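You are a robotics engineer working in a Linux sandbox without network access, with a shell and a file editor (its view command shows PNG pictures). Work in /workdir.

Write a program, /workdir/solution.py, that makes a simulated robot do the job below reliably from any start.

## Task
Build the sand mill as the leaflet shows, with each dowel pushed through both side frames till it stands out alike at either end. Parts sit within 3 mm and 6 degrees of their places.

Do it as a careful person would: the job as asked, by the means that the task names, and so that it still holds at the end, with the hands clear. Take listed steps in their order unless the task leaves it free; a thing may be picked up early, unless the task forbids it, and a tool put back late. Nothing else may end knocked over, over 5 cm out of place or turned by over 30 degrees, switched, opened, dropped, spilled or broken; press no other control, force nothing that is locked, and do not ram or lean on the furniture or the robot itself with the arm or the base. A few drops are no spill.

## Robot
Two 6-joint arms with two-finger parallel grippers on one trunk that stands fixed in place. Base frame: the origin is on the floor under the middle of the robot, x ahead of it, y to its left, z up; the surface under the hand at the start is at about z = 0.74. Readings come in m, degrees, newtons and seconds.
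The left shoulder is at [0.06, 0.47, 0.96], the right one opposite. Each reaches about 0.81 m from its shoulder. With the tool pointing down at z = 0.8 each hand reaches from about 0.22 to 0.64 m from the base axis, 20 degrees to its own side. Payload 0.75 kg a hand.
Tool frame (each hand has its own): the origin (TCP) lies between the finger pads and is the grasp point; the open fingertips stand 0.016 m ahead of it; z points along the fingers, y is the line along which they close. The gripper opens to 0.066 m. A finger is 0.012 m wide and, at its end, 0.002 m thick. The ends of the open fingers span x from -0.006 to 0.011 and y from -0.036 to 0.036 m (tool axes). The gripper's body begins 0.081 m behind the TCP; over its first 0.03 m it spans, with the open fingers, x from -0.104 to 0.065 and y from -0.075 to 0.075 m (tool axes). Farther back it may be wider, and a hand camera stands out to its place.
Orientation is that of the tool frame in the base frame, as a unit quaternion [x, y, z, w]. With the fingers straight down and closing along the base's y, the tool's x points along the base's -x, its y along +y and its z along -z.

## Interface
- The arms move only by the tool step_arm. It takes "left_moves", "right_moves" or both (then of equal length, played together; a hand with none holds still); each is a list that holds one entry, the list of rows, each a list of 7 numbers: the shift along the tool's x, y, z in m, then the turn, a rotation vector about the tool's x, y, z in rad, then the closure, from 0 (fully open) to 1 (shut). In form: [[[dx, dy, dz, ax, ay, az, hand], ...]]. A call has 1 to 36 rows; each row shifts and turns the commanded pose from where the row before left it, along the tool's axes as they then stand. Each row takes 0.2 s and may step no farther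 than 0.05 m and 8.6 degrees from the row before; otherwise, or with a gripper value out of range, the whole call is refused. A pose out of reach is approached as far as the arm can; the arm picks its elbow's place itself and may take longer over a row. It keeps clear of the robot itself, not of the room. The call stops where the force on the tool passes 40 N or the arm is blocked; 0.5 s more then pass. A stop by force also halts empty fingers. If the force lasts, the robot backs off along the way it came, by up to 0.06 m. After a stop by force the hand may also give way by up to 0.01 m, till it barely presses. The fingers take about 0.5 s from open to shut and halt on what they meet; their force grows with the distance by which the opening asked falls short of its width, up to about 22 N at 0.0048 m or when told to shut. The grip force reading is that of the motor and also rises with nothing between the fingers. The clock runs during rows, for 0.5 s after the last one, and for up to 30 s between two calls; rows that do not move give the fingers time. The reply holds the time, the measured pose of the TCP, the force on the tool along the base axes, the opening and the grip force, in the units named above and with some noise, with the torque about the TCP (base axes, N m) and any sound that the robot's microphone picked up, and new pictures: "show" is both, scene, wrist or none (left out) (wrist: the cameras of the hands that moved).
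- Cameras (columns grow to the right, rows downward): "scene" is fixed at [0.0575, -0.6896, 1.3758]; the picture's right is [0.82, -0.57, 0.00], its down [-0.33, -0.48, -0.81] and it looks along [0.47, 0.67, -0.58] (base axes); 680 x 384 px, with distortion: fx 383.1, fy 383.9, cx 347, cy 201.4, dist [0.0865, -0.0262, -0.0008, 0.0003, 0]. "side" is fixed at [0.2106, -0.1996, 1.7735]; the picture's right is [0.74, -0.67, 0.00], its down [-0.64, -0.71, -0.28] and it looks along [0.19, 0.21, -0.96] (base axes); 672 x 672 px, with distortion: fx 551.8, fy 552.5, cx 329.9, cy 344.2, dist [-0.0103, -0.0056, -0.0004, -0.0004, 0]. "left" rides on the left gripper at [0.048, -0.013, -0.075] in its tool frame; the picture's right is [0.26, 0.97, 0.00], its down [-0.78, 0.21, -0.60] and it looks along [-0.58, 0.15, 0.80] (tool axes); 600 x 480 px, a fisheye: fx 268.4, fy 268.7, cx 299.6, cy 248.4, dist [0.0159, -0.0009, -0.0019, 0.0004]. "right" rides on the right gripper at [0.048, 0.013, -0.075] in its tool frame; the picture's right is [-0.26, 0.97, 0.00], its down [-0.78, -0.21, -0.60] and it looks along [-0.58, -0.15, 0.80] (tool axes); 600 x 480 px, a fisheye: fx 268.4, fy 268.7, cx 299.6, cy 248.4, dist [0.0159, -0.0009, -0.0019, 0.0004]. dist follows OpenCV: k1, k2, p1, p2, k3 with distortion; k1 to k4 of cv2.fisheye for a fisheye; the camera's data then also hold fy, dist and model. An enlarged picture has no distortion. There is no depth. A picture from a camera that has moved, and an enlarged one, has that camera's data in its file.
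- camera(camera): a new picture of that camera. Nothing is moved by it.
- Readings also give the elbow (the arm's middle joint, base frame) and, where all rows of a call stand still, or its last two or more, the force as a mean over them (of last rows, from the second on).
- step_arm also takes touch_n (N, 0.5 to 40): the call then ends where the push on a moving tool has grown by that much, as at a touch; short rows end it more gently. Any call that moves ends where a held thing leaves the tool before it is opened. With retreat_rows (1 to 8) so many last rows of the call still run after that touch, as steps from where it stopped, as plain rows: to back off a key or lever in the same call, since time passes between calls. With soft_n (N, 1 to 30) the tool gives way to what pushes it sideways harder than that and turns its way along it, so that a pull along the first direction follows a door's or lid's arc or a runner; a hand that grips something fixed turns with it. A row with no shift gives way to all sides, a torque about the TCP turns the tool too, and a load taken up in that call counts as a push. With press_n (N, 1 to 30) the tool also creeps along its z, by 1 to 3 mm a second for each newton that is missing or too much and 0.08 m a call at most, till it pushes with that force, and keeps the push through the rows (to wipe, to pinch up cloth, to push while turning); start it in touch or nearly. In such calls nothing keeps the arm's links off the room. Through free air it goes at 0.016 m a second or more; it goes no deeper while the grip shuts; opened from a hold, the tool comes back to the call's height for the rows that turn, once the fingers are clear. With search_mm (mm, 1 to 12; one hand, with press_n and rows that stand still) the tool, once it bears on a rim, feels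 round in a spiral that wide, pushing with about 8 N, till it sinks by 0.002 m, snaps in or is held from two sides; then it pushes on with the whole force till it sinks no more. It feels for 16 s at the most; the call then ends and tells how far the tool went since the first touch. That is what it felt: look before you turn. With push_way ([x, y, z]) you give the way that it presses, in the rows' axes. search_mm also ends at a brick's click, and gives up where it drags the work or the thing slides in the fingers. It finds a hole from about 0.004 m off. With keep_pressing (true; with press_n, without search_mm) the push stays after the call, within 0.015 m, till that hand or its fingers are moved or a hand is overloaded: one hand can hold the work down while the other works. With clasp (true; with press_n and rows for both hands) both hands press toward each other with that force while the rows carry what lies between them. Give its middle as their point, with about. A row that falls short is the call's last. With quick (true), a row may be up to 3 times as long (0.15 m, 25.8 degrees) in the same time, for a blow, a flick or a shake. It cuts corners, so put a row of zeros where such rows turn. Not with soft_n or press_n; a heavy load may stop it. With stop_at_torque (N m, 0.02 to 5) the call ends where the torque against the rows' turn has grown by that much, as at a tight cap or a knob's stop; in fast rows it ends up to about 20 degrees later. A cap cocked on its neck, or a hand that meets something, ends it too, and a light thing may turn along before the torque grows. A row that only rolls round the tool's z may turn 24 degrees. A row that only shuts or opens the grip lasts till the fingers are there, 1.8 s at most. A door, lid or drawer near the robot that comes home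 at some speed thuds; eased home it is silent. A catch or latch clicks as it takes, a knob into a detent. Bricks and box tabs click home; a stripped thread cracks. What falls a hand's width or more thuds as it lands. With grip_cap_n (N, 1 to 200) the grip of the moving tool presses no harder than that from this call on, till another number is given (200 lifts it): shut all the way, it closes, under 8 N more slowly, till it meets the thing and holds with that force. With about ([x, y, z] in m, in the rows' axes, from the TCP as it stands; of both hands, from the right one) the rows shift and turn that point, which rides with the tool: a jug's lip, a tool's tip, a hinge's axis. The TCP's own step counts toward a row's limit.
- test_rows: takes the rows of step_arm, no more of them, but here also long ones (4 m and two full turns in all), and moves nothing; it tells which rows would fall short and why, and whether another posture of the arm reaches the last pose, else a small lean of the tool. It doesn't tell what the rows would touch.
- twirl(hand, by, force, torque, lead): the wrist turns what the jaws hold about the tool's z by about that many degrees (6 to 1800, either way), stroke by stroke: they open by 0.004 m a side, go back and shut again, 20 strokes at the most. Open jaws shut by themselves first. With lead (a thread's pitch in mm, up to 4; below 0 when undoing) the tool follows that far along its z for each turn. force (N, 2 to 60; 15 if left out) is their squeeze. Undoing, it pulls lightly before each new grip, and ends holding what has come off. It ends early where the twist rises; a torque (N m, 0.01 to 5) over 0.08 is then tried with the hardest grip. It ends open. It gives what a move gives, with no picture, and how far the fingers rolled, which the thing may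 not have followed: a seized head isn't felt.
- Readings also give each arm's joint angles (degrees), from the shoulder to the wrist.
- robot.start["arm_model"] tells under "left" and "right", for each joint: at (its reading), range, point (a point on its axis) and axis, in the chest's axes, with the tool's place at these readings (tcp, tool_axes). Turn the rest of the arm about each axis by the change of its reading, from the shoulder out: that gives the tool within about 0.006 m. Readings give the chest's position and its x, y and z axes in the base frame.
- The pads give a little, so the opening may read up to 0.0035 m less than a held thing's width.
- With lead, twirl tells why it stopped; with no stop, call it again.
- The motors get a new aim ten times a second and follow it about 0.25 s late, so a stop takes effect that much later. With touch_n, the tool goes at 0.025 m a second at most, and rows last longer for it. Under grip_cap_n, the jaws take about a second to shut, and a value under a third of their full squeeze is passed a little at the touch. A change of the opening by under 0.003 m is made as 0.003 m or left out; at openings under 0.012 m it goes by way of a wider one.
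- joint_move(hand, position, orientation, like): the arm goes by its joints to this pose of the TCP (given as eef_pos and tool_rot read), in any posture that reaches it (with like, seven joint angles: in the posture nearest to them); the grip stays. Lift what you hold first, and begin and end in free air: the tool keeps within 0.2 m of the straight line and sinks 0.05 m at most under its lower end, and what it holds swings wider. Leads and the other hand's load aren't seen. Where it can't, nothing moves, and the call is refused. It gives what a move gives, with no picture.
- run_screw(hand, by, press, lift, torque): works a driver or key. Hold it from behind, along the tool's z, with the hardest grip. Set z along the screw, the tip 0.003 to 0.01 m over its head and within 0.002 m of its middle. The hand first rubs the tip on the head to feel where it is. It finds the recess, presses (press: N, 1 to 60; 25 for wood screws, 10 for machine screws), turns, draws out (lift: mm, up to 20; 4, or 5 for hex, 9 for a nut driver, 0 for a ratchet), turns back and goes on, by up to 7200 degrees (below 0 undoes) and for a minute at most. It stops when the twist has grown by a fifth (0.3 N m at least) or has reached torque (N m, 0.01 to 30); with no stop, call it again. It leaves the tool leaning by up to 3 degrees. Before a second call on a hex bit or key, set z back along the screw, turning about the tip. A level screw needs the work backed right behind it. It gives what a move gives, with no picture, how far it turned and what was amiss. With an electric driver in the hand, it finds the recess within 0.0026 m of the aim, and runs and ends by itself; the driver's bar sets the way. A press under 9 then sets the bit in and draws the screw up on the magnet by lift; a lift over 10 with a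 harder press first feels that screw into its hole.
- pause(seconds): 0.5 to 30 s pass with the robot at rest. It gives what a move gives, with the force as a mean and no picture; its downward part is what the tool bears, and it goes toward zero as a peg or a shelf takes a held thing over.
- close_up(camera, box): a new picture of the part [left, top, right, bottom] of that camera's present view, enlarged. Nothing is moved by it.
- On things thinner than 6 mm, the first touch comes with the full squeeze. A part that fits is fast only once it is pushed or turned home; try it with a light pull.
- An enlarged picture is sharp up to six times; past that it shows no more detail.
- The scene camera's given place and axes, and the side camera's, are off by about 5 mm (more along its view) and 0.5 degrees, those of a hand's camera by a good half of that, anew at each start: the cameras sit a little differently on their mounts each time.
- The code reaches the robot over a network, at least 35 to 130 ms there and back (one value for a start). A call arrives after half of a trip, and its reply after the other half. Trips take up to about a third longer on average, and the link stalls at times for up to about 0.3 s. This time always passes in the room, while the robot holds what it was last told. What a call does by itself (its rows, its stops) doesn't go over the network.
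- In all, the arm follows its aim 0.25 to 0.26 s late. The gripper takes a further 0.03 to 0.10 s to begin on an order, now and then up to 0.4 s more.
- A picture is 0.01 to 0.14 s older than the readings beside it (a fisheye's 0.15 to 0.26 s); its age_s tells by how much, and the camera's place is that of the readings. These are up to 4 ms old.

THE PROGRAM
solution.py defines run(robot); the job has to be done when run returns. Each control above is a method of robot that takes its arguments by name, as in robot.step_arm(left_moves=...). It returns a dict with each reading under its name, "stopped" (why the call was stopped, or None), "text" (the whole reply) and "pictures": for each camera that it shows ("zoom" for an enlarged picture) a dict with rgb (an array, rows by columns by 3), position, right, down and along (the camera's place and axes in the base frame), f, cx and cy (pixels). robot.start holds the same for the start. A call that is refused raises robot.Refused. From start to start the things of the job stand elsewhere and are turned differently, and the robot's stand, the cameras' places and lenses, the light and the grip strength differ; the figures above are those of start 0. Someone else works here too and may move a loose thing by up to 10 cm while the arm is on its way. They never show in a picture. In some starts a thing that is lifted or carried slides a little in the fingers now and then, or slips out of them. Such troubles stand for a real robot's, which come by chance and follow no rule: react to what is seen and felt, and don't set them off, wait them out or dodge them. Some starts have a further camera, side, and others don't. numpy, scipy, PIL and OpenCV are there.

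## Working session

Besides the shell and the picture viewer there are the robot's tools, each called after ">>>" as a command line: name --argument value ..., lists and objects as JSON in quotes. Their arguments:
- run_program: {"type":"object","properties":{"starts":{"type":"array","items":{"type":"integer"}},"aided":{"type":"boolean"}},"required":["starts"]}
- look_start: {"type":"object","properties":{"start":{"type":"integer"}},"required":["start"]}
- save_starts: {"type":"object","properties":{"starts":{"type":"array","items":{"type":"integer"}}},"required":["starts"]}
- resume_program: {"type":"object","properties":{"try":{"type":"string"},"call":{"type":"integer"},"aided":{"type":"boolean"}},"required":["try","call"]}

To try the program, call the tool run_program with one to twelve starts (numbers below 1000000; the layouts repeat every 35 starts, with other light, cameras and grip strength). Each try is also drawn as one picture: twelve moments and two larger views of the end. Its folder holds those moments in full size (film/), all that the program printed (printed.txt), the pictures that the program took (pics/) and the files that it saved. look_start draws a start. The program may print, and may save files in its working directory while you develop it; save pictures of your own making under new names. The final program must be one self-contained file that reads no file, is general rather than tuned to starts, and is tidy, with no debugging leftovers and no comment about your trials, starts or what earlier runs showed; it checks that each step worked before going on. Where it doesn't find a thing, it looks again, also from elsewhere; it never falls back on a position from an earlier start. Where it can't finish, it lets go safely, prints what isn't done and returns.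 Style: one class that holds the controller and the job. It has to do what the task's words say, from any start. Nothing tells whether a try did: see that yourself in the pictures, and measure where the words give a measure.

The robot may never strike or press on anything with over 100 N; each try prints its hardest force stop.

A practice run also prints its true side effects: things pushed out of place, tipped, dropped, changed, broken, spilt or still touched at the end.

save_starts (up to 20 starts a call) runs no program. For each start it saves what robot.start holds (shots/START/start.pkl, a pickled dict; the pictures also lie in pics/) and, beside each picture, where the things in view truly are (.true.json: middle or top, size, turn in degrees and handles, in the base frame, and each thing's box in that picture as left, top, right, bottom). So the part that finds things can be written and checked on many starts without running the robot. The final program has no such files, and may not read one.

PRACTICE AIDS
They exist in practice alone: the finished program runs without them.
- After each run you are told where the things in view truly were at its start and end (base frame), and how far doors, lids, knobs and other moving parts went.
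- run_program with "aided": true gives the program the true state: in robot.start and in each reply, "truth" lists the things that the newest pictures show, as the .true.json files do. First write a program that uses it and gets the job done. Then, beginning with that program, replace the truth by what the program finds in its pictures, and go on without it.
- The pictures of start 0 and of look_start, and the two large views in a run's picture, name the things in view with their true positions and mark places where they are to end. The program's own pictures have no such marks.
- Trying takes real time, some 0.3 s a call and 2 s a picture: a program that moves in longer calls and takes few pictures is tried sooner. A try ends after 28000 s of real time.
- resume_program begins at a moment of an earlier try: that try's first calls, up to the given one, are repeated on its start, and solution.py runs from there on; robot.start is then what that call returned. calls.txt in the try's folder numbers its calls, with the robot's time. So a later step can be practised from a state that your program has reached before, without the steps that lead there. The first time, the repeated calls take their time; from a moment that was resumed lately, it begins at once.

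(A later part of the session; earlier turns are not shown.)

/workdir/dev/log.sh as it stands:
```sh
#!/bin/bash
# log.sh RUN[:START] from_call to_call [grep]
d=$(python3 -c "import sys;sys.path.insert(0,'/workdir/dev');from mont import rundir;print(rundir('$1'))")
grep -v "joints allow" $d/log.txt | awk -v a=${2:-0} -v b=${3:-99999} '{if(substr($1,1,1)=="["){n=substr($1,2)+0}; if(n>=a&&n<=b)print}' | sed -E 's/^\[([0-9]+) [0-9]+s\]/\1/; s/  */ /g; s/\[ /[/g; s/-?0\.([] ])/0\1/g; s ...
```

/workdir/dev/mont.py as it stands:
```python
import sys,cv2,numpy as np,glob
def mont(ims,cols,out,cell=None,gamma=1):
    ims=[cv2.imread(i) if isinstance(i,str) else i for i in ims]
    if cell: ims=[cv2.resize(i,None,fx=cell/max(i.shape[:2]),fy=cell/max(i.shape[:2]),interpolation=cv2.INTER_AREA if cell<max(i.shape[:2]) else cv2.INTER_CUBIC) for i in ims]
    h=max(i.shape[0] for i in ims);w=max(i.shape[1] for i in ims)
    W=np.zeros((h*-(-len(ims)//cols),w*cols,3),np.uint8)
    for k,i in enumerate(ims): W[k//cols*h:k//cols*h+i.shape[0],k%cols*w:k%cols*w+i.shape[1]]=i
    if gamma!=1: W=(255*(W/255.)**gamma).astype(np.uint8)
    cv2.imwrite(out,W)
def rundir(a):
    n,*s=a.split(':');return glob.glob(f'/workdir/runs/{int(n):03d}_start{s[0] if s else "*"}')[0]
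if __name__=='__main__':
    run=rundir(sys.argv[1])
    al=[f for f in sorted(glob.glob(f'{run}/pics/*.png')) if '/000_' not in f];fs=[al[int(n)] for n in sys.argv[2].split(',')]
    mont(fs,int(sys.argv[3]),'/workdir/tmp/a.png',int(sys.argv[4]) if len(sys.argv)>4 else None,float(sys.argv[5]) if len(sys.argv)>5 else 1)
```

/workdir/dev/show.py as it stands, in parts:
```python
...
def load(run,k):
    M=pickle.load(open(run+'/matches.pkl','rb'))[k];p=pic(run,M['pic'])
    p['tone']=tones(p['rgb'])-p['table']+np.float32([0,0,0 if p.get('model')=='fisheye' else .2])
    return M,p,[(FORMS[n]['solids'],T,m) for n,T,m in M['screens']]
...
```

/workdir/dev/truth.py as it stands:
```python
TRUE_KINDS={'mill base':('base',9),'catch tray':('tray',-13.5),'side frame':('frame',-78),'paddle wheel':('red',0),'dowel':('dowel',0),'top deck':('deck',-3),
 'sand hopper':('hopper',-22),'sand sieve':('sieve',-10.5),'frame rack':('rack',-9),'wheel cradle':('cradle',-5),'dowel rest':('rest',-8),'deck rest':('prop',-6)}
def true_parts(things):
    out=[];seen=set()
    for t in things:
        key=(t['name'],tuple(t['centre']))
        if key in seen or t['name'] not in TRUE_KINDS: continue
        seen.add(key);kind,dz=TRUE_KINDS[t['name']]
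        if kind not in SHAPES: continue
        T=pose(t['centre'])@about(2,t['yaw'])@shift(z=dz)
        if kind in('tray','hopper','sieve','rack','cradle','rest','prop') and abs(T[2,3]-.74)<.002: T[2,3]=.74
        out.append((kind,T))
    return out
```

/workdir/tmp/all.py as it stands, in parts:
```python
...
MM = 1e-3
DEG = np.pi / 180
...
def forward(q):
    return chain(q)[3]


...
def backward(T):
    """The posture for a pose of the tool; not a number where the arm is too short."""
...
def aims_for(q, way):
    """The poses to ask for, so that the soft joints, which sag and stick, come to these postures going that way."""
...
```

View /workdir/runs/054_start76/film.png

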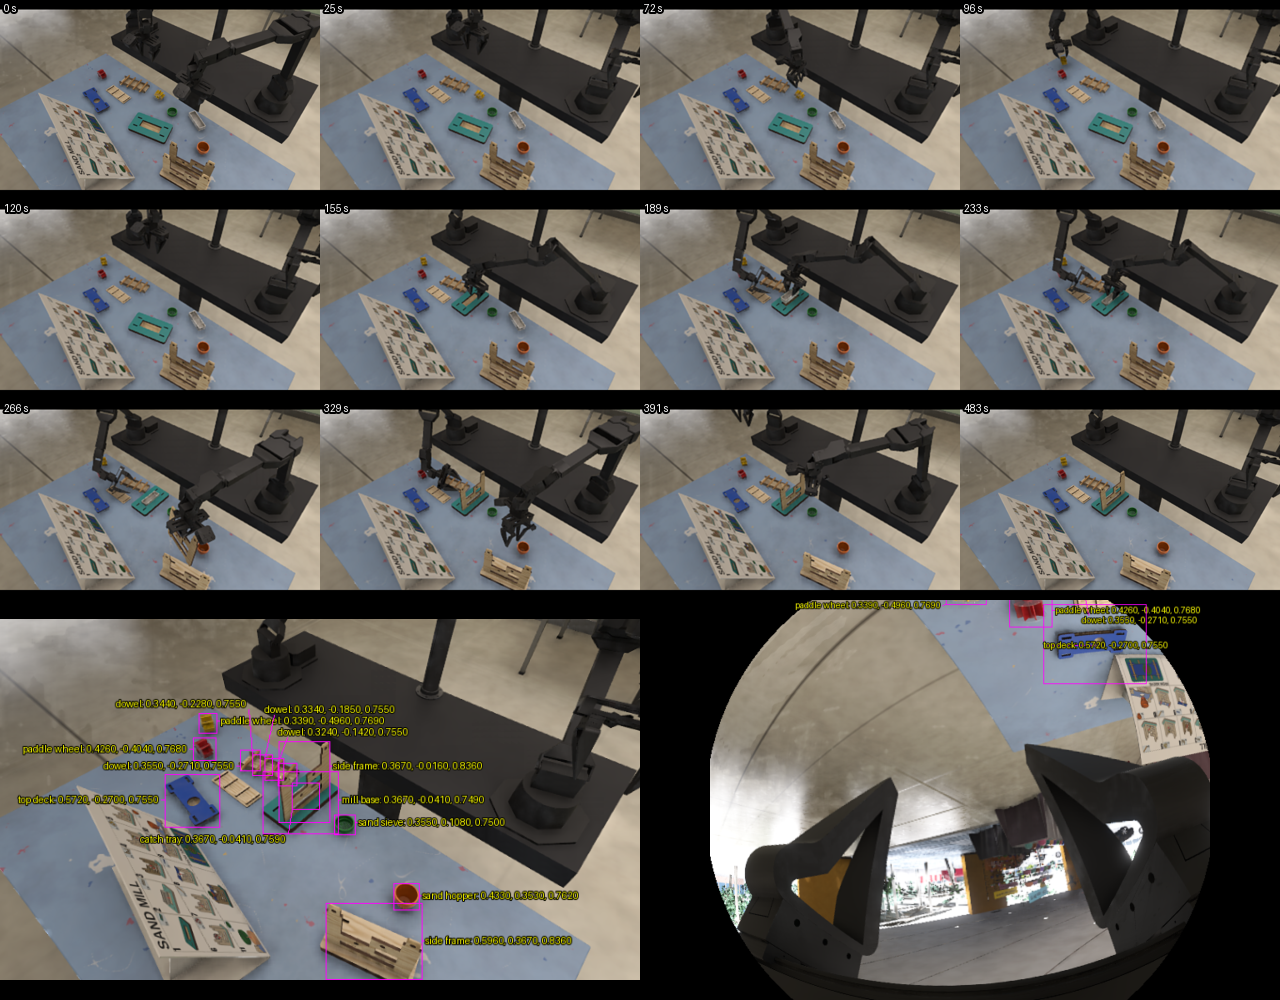

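```bash
cd /workdir && sed -n 1,94p src/f_sight2.py; W=150 dev/log.sh 054:76 138 196 "frame|MOVED|trim|pick|grip|SETB" | cut -c1-140 | head -40
```

```text
    # ------------------------------------------------------------ searching

    def upright(self, T, mm, degrees):
        """A spread that is given in the room's axes, in those of a thing at that pose."""
        change = adjoint(pose(turn=T[:3, :3].T))
        return change @ spread(mm, degrees) @ change.T

    def snap(self, hand):
        """A picture, kept together with the readings that go with it."""
        picture = self.develop(hand, self.robot.camera(camera=hand)["pictures"][hand])
        return dict(picture, reply=self.reply, eye=self.place(hand + " camera"))

    def revisit(self, views):
        """Goes through earlier pictures, with the arms thought back to where they were."""
        present = self.reply
        for view in views:
            self.take(view["reply"])
            view["eye"] = self.place(view["hand"] + " camera")
            view["tilt"] = np.sqrt(np.trace(self.doubt(view["hand"] + " camera")[3:, 3:]) / 2) / DEG + 0.5
            yield view
        self.take(present)

    def verify(self, views, kind, poses, beside, loose):
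        """Fits a part's edges near each of these poses. For the best pose: the evidence, the pose, and each view's fit."""
        def fit_in(view, T):
            back, tilt, far = inv(view["eye"]), view["tilt"] + 2 * loose, 15 if kind == "leaflet" else 3
            screens = view["screens"] + [(form["solids"], back @ place, 0.3 * MM) for form, place in beside]
            return fit(view, SHAPES[kind], back @ T, self.upright(T, np.add((far, far, 2), 2 * tilt), (tilt, tilt, 5)), screens)

        tried = [(T, [fit_in(view, T) for view in views]) for T in poses]
        evidence = [sum(map(support, fits)) for _, fits in tried]
        return max(evidence), *tried[np.argmax(evidence)]

    def seek(self, views, kind, loose=False):
        """Searches pictures for a thing, or for a holder with its load: as it is laid out or, if loose, lying any way.
        Gives the evidence, the pose, and what verify says of each part."""
        members, best = LOADS.get(kind, [(kind, VARIANTS.get(kind, np.eye(4)[None]))]), (0, None, None)
        for rest, turn, materials in RESTING[kind][:None if loose else 1]:
            for view in self.revisit(views):
                view["screens"] = self.screens(view["hand"], view["eye"])
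                alike = [(SHAPES[other]["solids"], inv(view["eye"]) @ self.place(name), 3 * MM)
                         for name, other in self.kind.items() if {*RESTING[other][0][2]} & {*materials}]
                colour, taken = suits(view, materials) - 0.4, covered(view, view["screens"])
                view["colour"] = np.where(covered(view, alike) | off_table(view, self.table), 0,
                                          np.where(taken, colour.clip(0), colour))
                view["table"] = np.where(taken, 0, 0.4 * (suits(view, [TABLE]) - 0.6))
            shapes = [(SHAPES[part], rest @ poses[0]) for part, poses in LOADS.get(kind, ())] + [(SHAPES[kind], rest)]
            for merit, T in sightings(views, shapes, turn, self.table, self.obstacles(), self.dice):
                placed = [(form, T @ local) for form, local in shapes]
                checks = [self.verify(views, part, T @ rest @ poses, placed[:k] + placed[k + 1:], loose)
                          for k, (part, poses) in enumerate(members)]
                evidence = merit * sum(max(check[0], 0) for check in checks)
                say('   sighting',kind,'%.1f m%.2f'%(evidence,merit),mmdeg(T)[[0,1,5]],turn)
                if evidence > best[0]:
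                    best = (evidence, T @ rest, checks)
        return best

    def adopt(self, views, kind, T, checks, loose=False):
        """Takes what seek has found into the filter."""
        name, tilt = self.missing(kind)[0], 0.15 + 3 * (loose or kind in VARIANTS)
        T = T if kind in LOADS else checks[0][1]
        doubt = self.upright(T, (40, 40, 2.5 * tilt), (tilt, tilt, 20)) + spread(0, (0, 10 * (kind in WHEELS), 0))
        self.add(name, None, T, doubt, kind)
        for (part, _), (evidence, place, fits) in zip(LOADS.get(kind, [(kind, None)]), checks):
            member = name
            if kind in LOADS:
                if evidence < 1 or not self.missing(part):
                    continue
                member = self.missing(part)[0]
                self.add(member, name, inv(T) @ place, spread((0.7, 1.5, 0.5), 0.6), part)
            order = np.argsort([-support(found) for found in fits])
            for k, view in enumerate(self.revisit([views[k] for k in order])):
                if k:
                    self.match(view, member)
                else:
                    self.absorb(member, view["hand"] + " camera", fits[order[0]])
            self.attach(member, None)
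            if loose:
                self.ground(member)
            say('FOUND',member,mmdeg(self.place(member)),round(evidence,1))

    def ground(self, name, height=3):
        """Takes in that a part lies on the table, if it seems to come within so many millimetres of it."""
        points = SHAPES[self.kind[name]]["points"]
        for _ in range(3):
            heights = apply(self.place(name), points)[:, 2] - TABLE_TOP
            if heights.min() < height * MM:
                rates = adjoint(pose(-points[heights.argmin()])) @ self.rates(name)
                self.assume(self.place(name)[2:3, :3] @ rates[:3], [-heights.min()], 0.3 * MM)

    def missing(self, *kinds):
        return [name for kind in kinds for name in NAMES.get(kind, [kind]) if name not in self.kind]

142 m169 p49 l frame 1 0.85/0.59 n266 s3 [0 1. 0.1 0 0 -0.3]
145 m170 p50 l frame 1 0.85/0.45 n250 s0 [0.1 -0.1 0.2 0 0 -0.1]
146 trim left [0.7 -0.2 -20.6 0.2 0.1 -0.2] -> [-0.6 -0.7 -0.5 0 0.1 -0.1]
147 -> left tcp [557.75 369.93 856.76] open 5.5 F [-0.2, 0.6, -1.1] grip 22.0
149 m171 p51 l frame 1 0.89/0.72 n113 s0 [0 -0.2 0.4 -0.2 0.2 -0.3]
154 m172 p52 l frame 1 0.89/0.72 n113 s0 [0.2 0.1 -0.2 0.1 -0.2 0.2]
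154 watch right ['frame 1', 'base']
156 m174 p53 r frame 1 0.86/0.65 n347 s0 [-0.1 -0.3 -0.3 0 0 0 ]
158 m176 p54 r frame 1 0.80/0.66 n347 s0 [0.1 0.1 0.1 0 0 0 ]
159 m178 p55 l frame 1 0.86/0.68 n113 s0 [0 0 0 0 0 0]
169 -> left tcp [356.75 -19.61 856.44] open 5.5 F [1.4, -1.5, 0.0] grip 21.5
170 m180 p56 l frame 1 0.87/0.66 n108 s0 [-0.3 0.1 -0.1 0.1 0.2 0.1]
171 m182 p57 r frame 1 0.79/0.68 n304 s0 [0.1 0 -0.2 -0.1 0 0 ]
176 trim left [0.2 -0.3 2.1 -0.1 0 0 ] -> [0.6 -0.4 1.6 0 0.1 0.2]
179 m184 p58 r frame 1 0.80/0.67 n344 s0 [0.3 -0.1 -0.1 -0.2 -0.1 0 ]
179 check_seat frame 1
179 examine frame 1
180 m186 p59 l frame 1 0.83/0.53 n239 s0 [-0.1 0 0 0 0.1 0.1]
181 m188 p60 r frame 1 0.80/0.67 n344 s0 [0.1 0 0 0 0 0 ]
181 vague [('frame 1', (0.45))]
181 examine frame 1
182 m190 p61 l frame 1 0.83/0.42 n238 s0 [0 -0.1 0.1 0 0 0.1]
183 m192 p62 r frame 1 0.78/0.66 n345 s1 [0.1 0 -0.2 0 0 0 ]
183 vague [('frame 1', (0.41))]
183 STATUS frame 1 [0 25. 0] lean -0.1 tray [0 -0.4 -12.2]
184 TRUTH frame [0 25. 78.] t0
184 seat frame 2 11 ['base'] base
184 fetch frame 2
184 pick left frame 2 22
184 grip left frame 2 22
188 m193 p64 l frame 2: False WIDE 0.85/0.51 n254 s31 [-2.3 -2.6 -0.9 -2.7 -0.7 0.1]
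188 SETBACK ("the frame 2 isn't where it was", 'frame 2') ['assemble', 'g', 'g', 'seat', 'g', 'fetch', 'g', 'pick', 'g', 'grip']
189 find frame 2
194 sighting frame 0.0 m0.36 [420.5 93.9 -103.6] 180
194 sighting frame 0.0 m0.36 [364.5 164.1 65.4] 180
194 sighting frame 0.0 m0.36 [293.8 130.7 90.1] 180
194 sighting frame 0.0 m0.35 [363.1 171.6 132.4] 180
194 sighting frame 0.0 m0.35 [416.6 160.1 111. ] 180
194 sighting frame 0.0 m0.34 [381.4 154.4 13.2] 180
194 sighting frame 0.0 m0.34 [411. 115.1 125.7] 180
```

```bash
cd /workdir && cat src/c_vision2.py; sed -n 160,222p src/b_shapes.py | grep -n -A40 "def rack\|SHAPES = "
```

```text
# ---------------------------------------------------------------- finding things

def lying(materials, *ways):
    """Poses on the table, each given as height, tilt about x, and how far either way its turn about z matters."""
    return [(shift(z=height) @ about(0, tilt), turn, materials) for height, tilt, turn in ways]


# In the order in which they are searched for. The first of each thing's poses is the one that it is laid out in.
WOODS = [WOOD, BROWN, BEECH, END_GRAIN]
RESTING = {
    "base": lying([TEAL], (18, 0, 90)), "prop": lying([BLUE], (0, 0, 90)), "rack": lying(WOODS, (0, 0, 90)),
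    "hopper": lying([ORANGE], (0, 0, 0), (44, 180, 0), (17, 70, 180)),
    "sieve": lying([GREEN], (0, 0, 0), (21, 180, 0), (27, 90, 180)),
    "yellow": lying([YELLOW], (28, 0, 90), (20, 90, 0)), "red": lying([RED], (28, 0, 90), (20, 90, 0)),
    "rest": lying(WOODS, (0, 0, 90)), "cradle": lying(WOODS, (0, 0, 90)),
    "leaflet": lying(list(range(1, len(COLOURS))), (10, 0, 30)),
    "tray": lying([WHITE], (0, 0, 90), (27, 180, 90), (19, 90, 180)),
    "deck": lying([BLUE], (12, 0, 180), (0, 0, 180)) + lying(WOODS, (6, 180, 180)),
    "frame": lying(WOODS, (18, 0, 180), (3, 90, 180), (3, -90, 180)),
    "dowel": lying(WOODS, (15, 0, 90), (5, 0, 90))}
# Holders are known by what they hold: its kind and the poses that it may have there.
LOADS = {"rack": [("frame", shift(0, y, 18) @ about(2, [0, 180])) for y in (-27, 27)],
         "rest": [("dowel", shift([x], 0, 15)) for x in (-66, -22, 22, 66)],
         "prop": [("deck", shift([0], 0, 12) @ about(2, [0, 180]))]}
# What a thing's colours leave open.
VARIANTS = {"leaflet": shift(y=[-90, -60, -30, 0, 30, 60, 90]), **dict.fromkeys(WHEELS, about(1, [0, 15, 30]))}
NAMES = {"frame": ["frame 1", "frame 2"], "dowel": ["dowel 1", "dowel 2", "dowel 3", "dowel 4"]}
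GROUND = np.stack(np.meshgrid(np.arange(0.1, 1.0, 0.008), np.arange(-0.8, 0.8, 0.008), TABLE_TOP, indexing="ij"), -1)[:, :, 0]
# The left hand's views of the table: x and y of the point looked at, the tool's tilt and its distance.
OVERVIEWS = ((345, 60, 5, 315), (640, 80, 36, 440), (640, 380, 36, 440), (345, 420, 5, 315))


def support(found):
    """How much a fit speaks for the part being there."""
    return np.sqrt(found["count"]) * (found["share"] - 0.5) if found else 0.0


def look_up(picture, image, points, otherwise):
    """The image's values at points that are given in the camera's axes."""
    seen = in_view(picture, points)
    column, row = np.moveaxis(project(picture, points) * seen[..., None] + 0.5, -1, 0).astype(int)
    return np.where(seen, image[row, column], otherwise)


def suits(picture, materials):
    """An image of how well each pixel suits these materials, and no other better."""
    if "alike" not in picture:
        picture["alike"] = np.array([likeness(picture["tone"], material) for material in range(len(COLOURS))])
        picture["odds"] = picture["alike"] / COLOURS[:, 4:].prod(1)[:, None, None] ** 0.7
    lead = picture["odds"][materials].max(0) / picture["odds"].max(0)
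    return np.minimum(2 * picture["alike"][materials].max(0), 1) * lead


def bare_table(picture, camera):
    """The cells of the ground that a picture shows to be one piece of bare table."""
    bare = np.uint8(look_up(picture, suits(picture, [TABLE]), apply(inv(camera), GROUND), 0) > 0.6)
    labels = cv2.connectedComponents(cv2.morphologyEx(bare, cv2.MORPH_OPEN, np.ones((3, 3), np.uint8)))[1]
    sizes = np.bincount(labels.ravel(), minlength=2)[1:]
    return np.isin(labels, 1 + np.flatnonzero(sizes > sizes.max() / 4))


def within(hull, points, margin=0.0):
    return (points[..., :2] @ hull[:, :2].T + hull[:, 2] < -margin).all(-1)


def coarse(picture, test):
    """An image of the pixels whose rays (camera's axes) pass a test, and of their neighbours."""
    rows, columns = picture["rgb"].shape[:2]
    grid = np.stack(np.meshgrid(np.arange(2, columns, 4), np.arange(2, rows, 4)), -1)
    mask = test(rays(picture, grid).reshape(-1, 3)).reshape(grid.shape[:2])
    return cv2.resize(cv2.dilate(np.uint8(mask), np.ones((2, 2), np.uint8)), (columns, rows)) > 0


def covered(picture, bodies):
    return coarse(picture, lambda ways: hidden(2 * ways, bodies))


def at_height(eyes, ways, height):
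    """Where rays come down to that height over the table."""
    return eyes + ways * ((TABLE_TOP + height - eyes[..., 2]) / np.minimum(ways[:, 2], -0.01))[:, None]


def off_table(picture, hull):
    eye = picture["eye"]
    return coarse(picture, lambda ways: ~within(hull, at_height(eye[:3, 3], ways @ eye[:3, :3].T, 0)))


def probes(shapes, dice):
    """Points inside these shapes, and points on the table around them."""
    bodies = [apply(T, body["corners"]) for form, T in shapes for body in form["solids"]]
    areas = np.array([ConvexHull(corners).area for corners in bodies])
    inside = np.array([dice.dirichlet(np.full(len(bodies[k]), 3 / len(bodies[k]))) @ bodies[k]
                       for k in dice.choice(len(bodies), 120, p=areas / areas.sum())])
    corners = np.vstack(bodies)
    rim = corners[ConvexHull(corners[:, :2]).vertices] * [1, 1, 0]
    rim = np.vstack([rim, rim[:1]])
    lengths = np.r_[0, np.cumsum(norm(np.diff(rim, axis=0)))]
    rim = resample(rim, lengths, np.linspace(0, lengths[-1], 40, endpoint=False))
    around = rim + 0.009 * unit(np.cross(np.roll(rim, -1, 0) - np.roll(rim, 1, 0), Z))
    return inside, dice.permutation(around)


def sightings(views, shapes, turn, hull, boxes, dice):
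    """Poses on the table, with their merit: the shapes cover their colour, with table all around, and lie in no box."""
    inside, around = map(np.float32, probes(shapes, dice))

    def poses(tries):
        return pose(tries * [1, 1, 0] + TABLE_TOP * Z, spin(2, tries[..., 2]))

    def merit(tries, step):
        total, seen, world = 0, 0.5, np.float32(poses(tries))
        for view in views:
            T = np.float32(inv(view["eye"])) @ world
            colour = look_up(view, view["colour"], apply(T, inside[::step]), 0)
            total += colour.mean(-1) + look_up(view, view["table"], apply(T, around[::step]), 0).mean(-1)
            seen += (colour != 0).mean(-1)
        return total / seen - (box_gaps(apply(world, inside[::2 * step]), boxes) < 0).mean(-1)

    ways = [rays(view, np.argwhere(view["colour"] > 0.2)[:, ::-1]) @ view["eye"][:3, :3].T for view in views]
    eyes = np.repeat([view["eye"][:3, 3] for view in views], list(map(len, ways)), 0)
    some = dice.integers(max(len(eyes), 1), size=50000 * bool(len(eyes)))
    eyes, ways, points = eyes[some], np.vstack(ways)[some], inside[dice.integers(len(inside), size=len(some))]
    turns = dice.uniform(-turn, turn, len(some)) * DEG
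    tries = np.c_[(at_height(eyes, ways, points[:, 2]) - (spin(2, turns) @ points[..., None])[..., 0])[:, :2], turns]
    tries = tries[within(hull, tries)][:4000]
    if not len(tries):
        return []
    radius = norm(around - around.mean(0)).mean()

    def distinct(tries, merits, apart, count):
        kept = []
        for k in np.argsort(-merits):
            if len(kept) < count and all(norm((tries[k] - tries[kept]) * [1, 1, radius]) > apart * radius):
                kept.append(k)
        return kept

    best = tries[distinct(tries, merit(tries, 4), 0.7, 12)]
    for scatter in (0.25, 0.15, 0.08, 0.04, 0.02):
        tries = best[:, None] + dice.normal(0, scatter, (len(best), 50, 3)) * [radius, radius, turn > 0]
        tries[:, 0] = best
        merits = merit(tries, 1)
        best = np.take_along_axis(tries, np.argsort(-merits)[:, :4, None], 1).mean(1)
    merits = merits.max(1)
    say('   merits',np.round(np.sort(merits)[::-1],2))
    return [(merits[k], poses(best[k])) for k in distinct(best, merits, 0.3, 8) if merits[k] > max(0.08, merits.max() / 2)]
59:SHAPES = {"base": base_shape(), "tray": tray_shape(), "frame": frame_shape(), "deck": deck_shape(),
60-          "dowel": dowel_shape(), "hopper": hopper_shape(), "sieve": sieve_shape(),
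61-          "yellow": wheel_shape(YELLOW), "red": wheel_shape(RED), "rack": board_shape(196, 96, 18, 8, 18),
62-          "cradle": board_shape(160, 60, 4, 5, 10), "rest": rest_shape(), "leaflet": leaflet_shape(),
63-          "prop": shape([], [block(-60, 60, -25, 25, 0, 11)])}
```

```bash
cd /workdir && ls runs/054_start76/pics | sed -n 1,6p; ls runs/054_start76/pics | wc -l; W=150 dev/log.sh 054:76 0 190 "frame 2|FOUND (rack|frame)" | cut -c1-140 | head -20; python3 dev/show.py 054:76 193 1 600
```

```text
000_left.json
000_left.png
000_right.json
000_right.png
000_scene.json
000_scene.png
192
21 FOUND frame 1 [559. 356.8 758.2 0.2 0 -78.2] 25.2
21 m22 p2 l frame 2 0.84/0.76 n230 s5 [0.9 1.8 1.4 0.1 0.1 0.3]
21 m23 p4 l frame 2 0.78/0.58 n272 s0 [-0.3 -0.7 0.3 0 0 0 ]
21 m24 p6 r frame 2 WIDE 0.84/0.66 n149 s3 [1.5 2.6 0.9 2.3 1.3 -0.3]
21 m25 p1 l frame 2 0.79/0.51 n46 s2 [0.2 -1. -2. 0.1 -0.2 0 ]
21 m26 p5 r frame 2: None
21 m27 p7 r frame 2: None
21 m28 p8 r frame 2: None
21 FOUND frame 2 [612.5 366.9 758. 2.9 -0.6 -78.7] 21.9
184 seat frame 2 11 ['base'] base
184 fetch frame 2
184 pick left frame 2 22
184 grip left frame 2 22
188 m193 p64 l frame 2: False WIDE 0.85/0.51 n254 s31 [-2.3 -2.6 -0.9 -2.7 -0.7 0.1]
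188 SETBACK ("the frame 2 isn't where it was", 'frame 2') ['assemble', 'g', 'g', 'seat', 'g', 'fetch', 'g', 'pick', 'g', 'grip']
189 find frame 2
```

View /workdir/tmp/a.png

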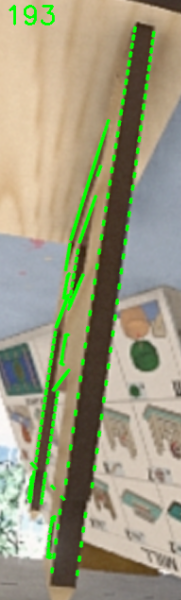

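```bash
cd /workdir && grep -n "def refit" -A48 src/c_vision.py; grep -n "def fit" -A62 src/c_vision.py | head -90
```

```text
258:def refit(picture, form, T, doubt, jolt, bodies):
259-    """Like fit; where the result is poor, it looks farther afield and takes what is clearly better."""
260-    def merit(found):
261-        return found["share"] + 0.5 * found["weakest"] - min(found["surprise"], 60) / 150
262-
263-    near = fit(picture, form, T, doubt, bodies)
264-    if near is None or (near["share"] > 0.6 and near["weakest"] > 0.35 and near["surprise"] < 25):
265-        return near
266-    far = max(filter(None, (fit(picture, form, T, doubt + jolt, bodies, seed) for seed in range(3))), key=merit, default=near)
267-    margin = 0.06 + 1.2 / np.sqrt(min(near["count"], far["count"])) * (near["surprise"] < 25)
268-    return dict(far, jolted=True) if far["share"] > 0.5 and merit(far) > merit(near) + margin else near
269-
270-
271-def table_tone(picture, tone, camera):
272-    """The commonest colour among the pixels that look onto the table, the dark gripper aside."""
273-    grid = np.stack(np.meshgrid(np.linspace(0.27, 0.65, 60), np.linspace(-0.5, 0.5, 120), TABLE_TOP), -1).reshape(-1, 3)
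274-    points = apply(inv(camera), grid)
275-    column, row = project(picture, points[in_view(picture, points)]).T.astype(int)
276-    samples = tone[row, column]
277-    samples = samples[samples[:, 2] > np.percentile(samples[:, 2], 90) - 0.6]
278-    some = samples[::max(1, len(samples) // 200)]
279-    close = norm((samples - some[:, None]) / [0.04, 0.04, 0.15]) < 1
280-    return samples[close[close.sum(1).argmax()]].mean(0)
218:def fit(picture, form, T, doubt, bodies=(), seed=0, rounds=3):
219-    """Lays a part onto a picture, from a guess T (camera's axes) with covariance doubt (part's axes).
220-
221-    Gives the pose, its squared distance from the guess in deviations, the share of edge samples that were found
222-    (of all, and of those that fix the worst-found direction), their number and middle, and what they alone say
223-    about a small motion from that pose (information matrix and vector).
224-    Blur may shift all edges outward or inward alike; that shift is fitted too."""
225-    dice = np.random.default_rng(seed)
226-    guess, prior = T, np.linalg.inv(doubt)
227-    root = np.linalg.cholesky(doubt)
228-    for turn in range(rounds):
229-        seen = marks(picture, form, T, bodies, 250 if turn < rounds - 1 else 600)
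230-        if seen is None:
231-            return None
232-        sway = np.linalg.norm(seen["rate"] @ root, axis=1)
233-        reach = int(np.clip(3 * np.percentile(sway, 80) + 3, 5, 110))
234-        score, offset = edge_scores(picture, seen, reach)
235-        step = best_step(seen, score, root, dice) if reach > 6 else np.zeros(6)
236-        rate, index, drift, bias = seen["rate"], np.arange(len(score)), log(inv(guess) @ T), 0.0
237-        for width in (2.5, 1.8, 1.3, 1.0, 0.8, 0.7):
238-            miss = offset - bias - (rate @ step)[:, None]
239-            pull = score * np.exp(-0.5 * np.minimum((miss / width) ** 2, 50))
240-            at = pull.argmax(1)
241-            weight = pull[index, at] * seen["weight"]
242-            weight = weight / (0.5 ** 2 * max(1, weight.sum() / 40))
243-            common = weight / (weight.sum() + 1 / 0.3 ** 2)
244-            weighted = (rate - common @ rate).T * weight
245-            matrix, vector = weighted @ rate, weighted @ offset[index, at]
246-            step = np.linalg.solve(matrix + prior, vector - prior @ drift)
247-            bias = common @ (offset[index, at] - rate @ step)
248-        T = T @ exp(step)
249-        root = np.linalg.cholesky(np.linalg.inv(prior + matrix * 0.003 * 20 ** turn))
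250-    found = score[index, at] * (np.abs(offset[index, at] - bias - rate @ step) < 1.2)
251-    drift = log(inv(guess) @ T)
252-    hoped, got = ((rate.T * w * seen["weight"]) @ rate + np.linalg.inv(spread(0.7, 1.5)) for w in (1, found))
253-    return {"pose": T, "surprise": drift @ prior @ drift, "share": np.average(found, weights=seen["weight"]),
254-            "weakest": np.linalg.eigvals(np.linalg.solve(hoped, got)).real.min(), "count": len(found),
255-            "middle": seen["point"].mean(0), "matrix": matrix, "vector": vector - matrix @ step, "jolted": False}
256-
257-
258-def refit(picture, form, T, doubt, jolt, bodies):
259-    """Like fit; where the result is poor, it looks farther afield and takes what is clearly better."""
260-    def merit(found):
261-        return found["share"] + 0.5 * found["weakest"] - min(found["surprise"], 60) / 150
262-
263-    near = fit(picture, form, T, doubt, bodies)
264-    if near is None or (near["share"] > 0.6 and near["weakest"] > 0.35 and near["surprise"] < 25):
265-        return near
266-    far = max(filter(None, (fit(picture, form, T, doubt + jolt, bodies, seed) for seed in range(3))), key=merit, default=near)
267-    margin = 0.06 + 1.2 / np.sqrt(min(near["count"], far["count"])) * (near["surprise"] < 25)
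268-    return dict(far, jolted=True) if far["share"] > 0.5 and merit(far) > merit(near) + margin else near
269-
270-
271-def table_tone(picture, tone, camera):
272-    """The commonest colour among the pixels that look onto the table, the dark gripper aside."""
273-    grid = np.stack(np.meshgrid(np.linspace(0.27, 0.65, 60), np.linspace(-0.5, 0.5, 120), TABLE_TOP), -1).reshape(-1, 3)
274-    points = apply(inv(camera), grid)
275-    column, row = project(picture, points[in_view(picture, points)]).T.astype(int)
276-    samples = tone[row, column]
277-    samples = samples[samples[:, 2] > np.percentile(samples[:, 2], 90) - 0.6]
278-    some = samples[::max(1, len(samples) // 200)]
279-    close = norm((samples - some[:, None]) / [0.04, 0.04, 0.15]) < 1
280-    return samples[close[close.sum(1).argmax()]].mean(0)
```

```bash
cd /workdir && for s in 69 77 74; do grep -E "SETBACK" runs/054_start$s/log.txt | sed -E "s/'g', //g" | cut -c1-150; done; n=$(grep "go home" runs/054_start69/log.txt | head -1 | sed -E 's/^\[([0-9]+).*/\1/'); W=130 dev/log.sh 054:69 $((n-110)) $((n+30)) "FED|ENTERED|braced|SETB|TRUTH|twist [69]|nudge|resume" | cut -c1-120
```

```text
[82 177s] SETBACK ("the base isn't where it was", 'base') ['assemble', 'place_base', 'move', 'fetch', 'pick', 'grip']
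[1103 1596s] SETBACK ("the dowel 1 doesn't go home",) ['assemble', 'pin', 'push_home']
[665 1002s] SETBACK ("the dowel 3 doesn't go home",) ['assemble', 'axle', 'push_home']
[701 1054s] SETBACK ("the dowel 3 isn't where it was put", 'dowel 3') ['recover', 'settle', 'examine']
[1070 1581s] SETBACK ("the left hand can't steady the frames",) ['assemble', 'seat', 'settle', 'nudge', 'brace']
998 twist 9 4.0
1001 ENTERED 0.69 70.41 [0.1 0.1] [311.7 148.7 3.3]
1001 twist 9 5.0
1004 FED 0 left 61.2 [-0.2 -66.2 -0.1 0.2 0.2] None [0.1 0.1] [311.4 148.6 3.1]
1004 twist 9 5.0
1007 FED 0 left 56.6 [-0.4 -61.6 0.2 -0.2 0.1] None [0.1 0.1] [311.4 148.5 3.1]
1007 twist 9 5.0
1010 FED 0 left 52.5 [-0.4 -57.5 0 -0.2 -0.1] None [0.1 0.2] [311.6 148.4 3.1]
1010 twist 9 5.0
1013 FED 0 left 46.8 [0 -51.8 -0.2 -0.2 0 ] None [0.1 0.1] [311.4 148.8 3.1]
1013 twist 9 5.0
1016 FED 0 left 42.0 [0.2 -47. -0.2 0 0.1] None [0 0.1] [311.3 148.7 3.2]
1016 twist 9 5.0
1019 FED 0 left 37.0 [-0.3 -42. 0.2 0.1 -0.2] None [-0.1 0 ] [311.4 148.5 3.1]
1019 twist 9 5.0
1022 FED 0 left 33.1 [-0.3 -38.1 0.2 -0.4 -0.2] None [0.1 0.3] [311.5 148.6 3.1]
1022 twist 9 5.0
1025 FED 0 left 28.6 [-0.3 -33.6 0.1 0 -0.1] None [0.1 0.3] [311.4 148.7 3.1]
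1025 twist 9 5.0
1028 FED 0 left 23.7 [-0.1 -28.7 0 -0.1 0 ] None [0.2 0.4] [311.6 148.6 3.1]
1028 twist 9 5.0
1031 FED 0 left 19.3 [-0.2 -24.3 0.1 0.3 -0.2] None [0 0.2] [311.4 148.6 3.1]
1031 twist 9 5.0
1034 FED 0 left 16.4 [0 -21.4 0.4 1.7 -0.5] None [0.2 0.4] [311.4 148.6 3.1]
1034 twist 9 5.0
1037 FED 0 left 12.7 [-0.1 -17.7 0 0.1 -0.3] None [0.3 0.4] [311.5 148.5 3.2]
1040 FED 0 left 10.1 [-0.1 -15.1 0.1 -0.2 -0.2] None [0.2 0.3] [311.5 148.7 3.2]
1043 FED 0 left 7.9 [0 -12.9 0.1 -0.3 0 ] None [0.1 0.2] [311.4 148.8 3.2]
1046 FED 0 left 5.9 [0 -10.9 0.1 -0.4 -0.1] None [0.1 0.1] [311.4 148.7 3.2]
1049 FED 0 left 5.1 [-0.1 -10.1 0.1 -0.3 -0.1] None [0.1 0.1] [311.5 148.9 3.2]
1052 FED 1 left 3.8 [0 -8.8 0.2 -0.3 0 ] None [0.2 0.2] [311.7 149. 3.1]
1055 FED 0 left 3.1 [-0.1 -8.1 0.2 -0.2 -0.1] None [0.1 0.1] [311.7 148.9 3.1]
1058 FED 1 left 2.2 [0 -7.2 0.1 -0.3 -0.1] None [-0.2 -0.2] [311.9 148.8 3.2]
1061 FED 0 left 2.6 [-0.1 -7.6 0.1 -0.2 0 ] None [0 -0.1] [311.6 148.9 3.2]
1064 FED 1 left 3.1 [-0.1 -8.1 0.2 -0.4 -0.1] None [-0.4 -0.5] [311.8 148.9 3.1]
1067 FED 2 left 3.3 [-0.1 -8.3 0.1 -0.2 -0.1] None [-0.3 -0.5] [311.6 149.1 3.1]
1073 FED 3 left 4.4 [-0.1 -9.4 0.1 -0.4 -0.2] None [-2.6 -2.7] [311.3 149.2 3.2]
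1076 FED 4 left 4.5 [0 -9.5 0 -0.3 0 ] None [-2.3 -2.4] [311.2 149.2 3.3]
1079 FED 5 left 4.4 [-0.1 -9.4 0.3 -0.6 0 ] None [-1.9 -2.2] [311.5 149.4 3.2]
1085 FED 6 left 5.8 [-0.2 -10.8 0.3 -0.6 -0.4] None [-3.5 -3.5] [310.1 148.5 3.7]
1088 FED 7 left 6.0 [-0.1 -11. 0.3 -0.5 -0.1] None [-2.7 -2.8] [310.3 148.3 3.7]
1091 FED 8 left 6.5 [0 -11.5 0.2 -0.4 0.1] None [-2.4 -2.6] [310.2 148. 3.7]
1097 FED 9 left 10.0 [-0.2 -15. 0.3 -0.5 -0.1] None [-4.4 -4.4] [309.7 147.6 4. ]
1100 FED 10 left 10.7 [-0.2 -15.7 0.2 -0.6 -0.3] None [-4.1 -4.1] [308.9 147.3 4.2]
1103 FED 11 left 10.8 [-0.2 -15.8 0.2 0.1 -0.1] None [-4. -4.] [308.7 147. 4.2]
1103 SETBACK ("the dowel 1 doesn't go home",) ['assemble', 'g', 'g', 'pin', 'g', 'push_home']
1126 TRUTH frame [0 -25. 78.] t0 frame [1. 25. 78.] t0 wheel [24. 0 53.] wheel [-26. 1. 93.] dowel [24. 0 54.] dowel [-2
1126 nudge dowel 1
```

```bash
cd /workdir && cat dev/near.py | head -20; sed -n '1040,1046p' runs/054_start69/calls.txt | cut -c1-200; cat > tmp/s9.py <<'EOF'
def say(*a): pass
exec(open('/workdir/dev/lib.py').read())
np.set_printoptions(precision=1,suppress=True,linewidth=200)
run,a,b=sys.argv[1],int(sys.argv[2]),int(sys.argv[3])
from mont import rundir
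S=pickle.load(open(rundir(run)+'/servo.pkl','rb'))
for s in S:
    if a<=s['n']<=b and s['by']=='play':
        T0,T1=forward(s['q0']),forward(s['q1']);A=forward(s['aims'][-1]);free=aims_for(s['q1'],0)
        print(s['n'],s['hand'][0],s['q1']/DEG,'moved',(T1-T0)[:3,3]/MM,'cmd-free',(A-free)[:3,3]/MM,'dq',(s['aims'][-1]-backward(free))/DEG)
EOF
python3 tmp/s9.py 054:69 1010 1103; n=665; W=130 dev/log.sh 054:77 $((n-90)) $((n+3)) "FED|ENTERED|braced|SETB|TRUTH|twist [69]|nudge|resume" | cut -c1-120
```

```text
"""near.py RUN:START state kinds [mm]: calls at which a hand came near those things (as known in that state)"""
import sys,os
exec(open('/workdir/dev/lib.py').read())
from mont import rundir
run=rundir(sys.argv[1]);d,n,tag=pickle.load(open(glob.glob(run+f'/state_*{sys.argv[2]}*.pkl')[0],'rb'))
m=SandMill.__new__(SandMill);m.__dict__.update(d);kinds=sys.argv[3].split(',');lim=float(sys.argv[4]) if len(sys.argv)>4 else 12
boxes=boxes_of([(SHAPES[k],m.place(n_)) for n_,k in m.kind.items() if (k in kinds or n_ in kinds) and m.parent[n_] is None])
out=[]
for s in pickle.load(open(run+'/servo.pkl','rb')):
    if s['n']<n: continue
    q=between(s['q0'],s['q1'],6) if len(s['aims'])<7 else np.vstack([s['aims']+(s['q1']-s['aims'][-1]),s['q1']])
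    g=m.gaps(s['hand'],q,boxes,20)/MM
    if g.min()<lim: out.append(f"{s['n']}{s['hand'][0]}{s['by'][0]}:{g.min():.0f}")
print(' '.join(out[:150]))
1040 1520.3 s camera
1041 1523.6 s step_arm
1042 1523.7 s camera
1043 1524.0 s camera
1044 1527.3 s step_arm
1045 1527.3 s camera
1046 1527.6 s camera
1011 r [ 61.1  22.1 108.3  94.5  26.   66.1] moved [0.1 5.9 0. ] cmd-free [ 1.6 -0.2 -4.1] dq [-0.3  0.6 -0.1  0.2  0.3 -0.1]
1014 r [ 61.3  22.7 107.3  94.   25.9  66.7] moved [ 0.   4.6 -0.1] cmd-free [ 1.3  1.  -3.9] dq [-0.1  0.7 -0.4 -0.1  0.2  0.5]
1017 r [ 61.8  23.1 106.4  93.6  25.4  68. ] moved [-0.7  4.4  0.7] cmd-free [ 1.7  1.2 -4.7] dq [-0.2  0.9 -0.6 -0.3  0.4  0.1]
1020 r [ 62.2  23.6 105.2  91.6  24.8  70.3] moved [-0.1  4.8  0.4] cmd-free [ 1.9  0.8 -5. ] dq [-0.3  0.9 -0.3  1.   0.7 -1.2]
1023 r [ 62.5  24.2 104.5  92.8  24.7  69.1] moved [-0.4  4.7 -0.4] cmd-free [ 2.1  0.9 -4.7] dq [-0.3  0.9 -0.6 -0.9  0.5  1.1]
1026 r [ 62.8  24.9 103.2  91.3  24.5  70.9] moved [0.5 4.8 0.1] cmd-free [ 1.2  0.8 -4.8] dq [-0.2  0.8 -0.4 -0.   0.4  0.3]
1029 r [ 63.   25.4 102.3  90.4  24.4  72.3] moved [-0.6  3.9 -0.1] cmd-free [ 1.9  1.7 -4.8] dq [-0.2  0.9 -0.6 -0.   0.2  0. ]
1032 r [ 63.3  25.7 101.5  89.1  24.1  74.2] moved [0.  3.  0.7] cmd-free [ 1.6  2.6 -5.3] dq [-0.2  1.1 -0.7  0.8  0.4 -1. ]
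1035 r [ 63.5  26.2 100.6  88.8  23.8  74.4] moved [-0.   4.1  0. ] cmd-free [ 1.6  1.5 -5.2] dq [-0.2  1.  -0.6 -0.1  0.5  0.1]
1038 r [63.6 26.6 99.7 86.4 23.8 76.8] moved [0.3 2.7 0.4] cmd-free [ 1.3  2.9 -5.6] dq [-0.1  1.2 -0.7  1.2  0.4 -1. ]
1041 r [63.6 27.  99.  85.8 24.1 77.6] moved [0.  2.2 0. ] cmd-free [ 1.3  3.3 -5.5] dq [ 0.   1.2 -0.8  0.8  0.  -0.6]
1044 r [63.8 27.1 98.5 84.8 24.  78.8] moved [0.1 1.6 0.4] cmd-free [ 1.1  3.9 -5.8] dq [ 0.   1.3 -0.9  1.   0.1 -0.9]
1047 r [63.8 27.3 98.2 84.7 23.9 79. ] moved [-0.1  1.3  0.2] cmd-free [ 1.3  4.2 -5.7] dq [ 0.   1.3 -1.   0.6  0.1 -0.4]
1050 r [64.  27.5 97.7 83.7 23.6 80. ] moved [0.2 1.9 0.1] cmd-free [ 1.1  3.7 -5.5] dq [-0.1  1.3 -0.9  1.   0.4 -0.8]
1053 r [64.  27.5 97.7 84.2 23.7 79.9] moved [0.2 0.2 0.5] cmd-free [ 1.1  4.6 -6. ] dq [ 0.   1.4 -1.2  0.2  0.2 -0.1]
1056 r [63.9 27.6 97.6 83.7 23.9 80.1] moved [ 0.5 -0.1  0.1] cmd-free [ 0.9  4.2 -5.7] dq [ 0.   1.3 -1.1  0.3  0.2  0.1]
1059 r [63.8 27.6 97.5 83.5 24.1 80.2] moved [-0.3  0.1 -0.3] cmd-free [ 1.7  2.9 -5.3] dq [-0.1  1.1 -0.8  0.4  0.2 -0. ]
1062 r [63.8 27.4 97.7 83.  23.9 80.8] moved [ 0.4 -1.2  0.6] cmd-free [ 1.   4.8 -5.9] dq [-0.   1.5 -1.2  0.7  0.4 -0.4]
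1065 r [63.9 27.4 97.7 83.1 23.9 80.9] moved [-0.4  0.1 -0.3] cmd-free [ 1.8  3.9 -5.3] dq [-0.1  1.3 -1.1  0.3  0.4 -0.2]
1068 r [63.4 26.3 99.5 83.9 24.3 79.8] moved [ 0.1 -8.  -0.1] cmd-free [ 1.6  5.5 -5. ] dq [ 0.   1.5 -1.3  0.6  0.3 -0.5]
1071 r [63.5 26.4 99.3 83.5 24.1 80.2] moved [-0.4  0.9  0.2] cmd-free [ 1.9  4.3 -5.9] dq [-0.1  1.4 -1.1  0.8  0.3 -0.7]
1074 r [63.5 26.6 99.  82.9 24.2 80.3] moved [ 0.2  0.8 -0.6] cmd-free [ 1.4  4.8 -5.2] dq [ 0.   1.4 -1.1  0.6  0.2 -0.1]
1077 r [63.6 26.7 98.4 81.6 24.2 82.3] moved [0.2 1.6 1. ] cmd-free [ 1.1  4.  -6.4] dq [-0.   1.4 -0.8  1.4  0.2 -1.6]
1080 r [ 63.2  25.8 100.2  83.   24.4  80.2] moved [-0.2 -7.2 -0.7] cmd-free [ 1.8  4.7 -5.4] dq [-0.   1.4 -1.1  1.   0.2 -0.8]
1083 r [ 63.2  25.7 100.1  83.2  24.4  80.2] moved [-0.4  0.7  1.3] cmd-free [ 1.7  4.9 -7.1] dq [-0.   1.6 -1.2  0.8  0.2 -0.5]
1086 r [63.2 26.1 99.1 80.9 24.8 82.4] moved [0.8 2.1 0.5] cmd-free [ 1.   3.4 -7. ] dq [-0.1  1.4 -0.8  1.4  0.4 -1.2]
1089 r [63.  26.2 98.9 80.5 25.4 82.7] moved [ 0.4 -0.   0.1] cmd-free [ 1.   5.6 -6.6] dq [ 0.2  1.5 -1.2  0.5 -0.3 -0.2]
1092 r [ 62.5  25.1 100.7  81.6  25.6  81.4] moved [-0.2 -8.  -0.2] cmd-free [ 1.7  5.5 -5.7] dq [ 0.1  1.5 -1.2  0.7 -0.  -0.6]
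1095 r [ 62.3  25.1 100.6  81.3  26.2  81.8] moved [ 0.2 -0.4  0.7] cmd-free [ 1.4  6.  -6.4] dq [ 0.1  1.7 -1.4  0.7  0.1 -0.3]
1098 r [ 62.5  25.  100.5  80.3  26.   82.8] moved [-0.7  0.   0.2] cmd-free [ 2.2  5.5 -6.1] dq [-0.1  1.7 -1.4  0.7  0.4 -0.5]
1101 r [ 62.4  25.  100.3  79.4  26.3  83.5] moved [ 0.2 -0.1  0.4] cmd-free [ 1.4  5.7 -6.1] dq [ 0.1  1.6 -1.3  0.9  0.2 -0.6]
576 FED 1 left 17.7 [0.6 -37.1 -0.5 1.9 2.7] [-0.6 0.2 1.6] [2.8 2.7] [323.9 36.9 1. ]
576 twist 9 5.0
579 FED 2 left 16.1 [0.7 -35.6 -0.3 1.1 2.3] [-0.5 0.2 1.5] [2.7 2.7] [323.9 36.8 1. ]
579 twist 9 5.0
582 FED 0 left 15.0 [0.5 -34.7 -0.1 1. 1.8] [-0.5 0.1 1.1] [2.7 2.9] [324. 36.8 1. ]
582 twist 9 5.0
585 FED 1 left 13.0 [0.3 -32.5 0.1 -0.5 -0.1] [-0.7 0.2 1. ] [2.9 2.9] [324.2 36.7 1. ]
585 twist 9 5.0
588 FED 0 left 11.1 [0.4 -30.3 0.1 -0.2 1.1] [-0.6 0.3 1. ] [3.2 2.9] [324.2 36.8 1. ]
588 twist 9 5.0
591 FED 0 left 9.8 [0.2 -29.1 0.1 -0.6 0.3] [-0.9 0.3 0.9] [3.1 2.9] [324.3 36.9 1. ]
591 twist 9 5.0
594 FED 1 left 7.8 [0.2 -27. 0 -1. 0.6] [-0.9 0.3 1. ] [3.1 2.9] [324.2 36.8 0.9]
594 twist 9 5.0
597 FED 0 left 4.8 [0 -24.1 -0.1 -1.9 0.4] [-1. 0.4 1.1] [3.1 2.8] [324.3 36.9 0.9]
597 twist 9 5.0
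600 FED 0 left 3.6 [0.2 -22.8 0.1 -1.7 0 ] [-0.5 0.2 1.4] [3.5 3.1] [324.6 36.9 1. ]
600 twist 9 4.1
603 FED 1 left 1.6 [0.2 -21. -0.1 -1.8 0.2] [-0.8 0.2 1.4] [3. 2.9] [324.5 37. 1. ]
615 braced [0.8 0.2 -0.5 0 0.1 0 ] lean [(0.1), (0.2)]
617 twist 9 5.0
620 FED 0 left 17.7 [0.7 -17.7 -0.1 1. 0 ] None [-0.4 -0.1] [327.5 43.4 2.1]
620 twist 9 5.0
623 FED 0 left 17.6 [0.2 -17.6 0.4 0.2 -1. ] None [-1.6 -1.4] [328.9 48.7 3.5]
623 twist 9 5.0
626 FED 1 left 18.2 [0.7 -18.2 0.3 4.2 1.1] None [-1.4 -1.1] [329.9 53. 5. ]
626 twist 9 5.0
629 FED 2 left 18.4 [1.3 -18.4 -0.6 3.3 1.3] None [-1.9 -1.6] [331.2 56.5 6.5]
629 twist 9 -3.0
632 twist 9 5.0
635 FED 3 left 19.3 [-2.4 -19.3 1.3 3.1 -3. ] None [-2.1 -1.4] [331.1 56.4 6.9]
635 twist 9 5.0
638 FED 4 left 19.9 [0.5 -19.9 -0.1 2. -1.2] None [-2.1 -1.4] [332.8 58. 8. ]
638 twist 9 5.0
641 FED 5 left 26.5 [0.5 -26.5 0.1 3.7 1.8] None [-2.3 -1.6] [334.1 60.9 9.9]
647 FED 6 left 26.5 [0.4 -26.5 -0.2 2.5 1.3] None [-2.5 -1.7] [334.5 61. 10.4]
650 FED 7 left 26.2 [0.6 -26.2 0 2.5 1.5] None [-2.5 -1.8] [335.9 62.8 11.2]
653 FED 8 left 26.2 [0.4 -26.2 0.2 2.2 1.3] None [-2.5 -1.8] [337.4 64.7 12.5]
659 FED 9 left 27.8 [0.5 -27.8 -0.2 3.2 2.1] None [-2.5 -1.6] [337.8 65.1 13.3]
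662 FED 10 left 28.4 [0.6 -28.4 -0.1 4.1 3.6] None [-2.5 -1.5] [338.4 65.6 13.5]
665 FED 11 left 29.0 [0.6 -29. -0.2 5.2 4.6] None [-2.6 -1.2] [339.1 66.4 13.8]
665 SETBACK ("the dowel 3 doesn't go home",) ['assemble', 'g', 'g', 'axle', 'g', 'push_home']
```

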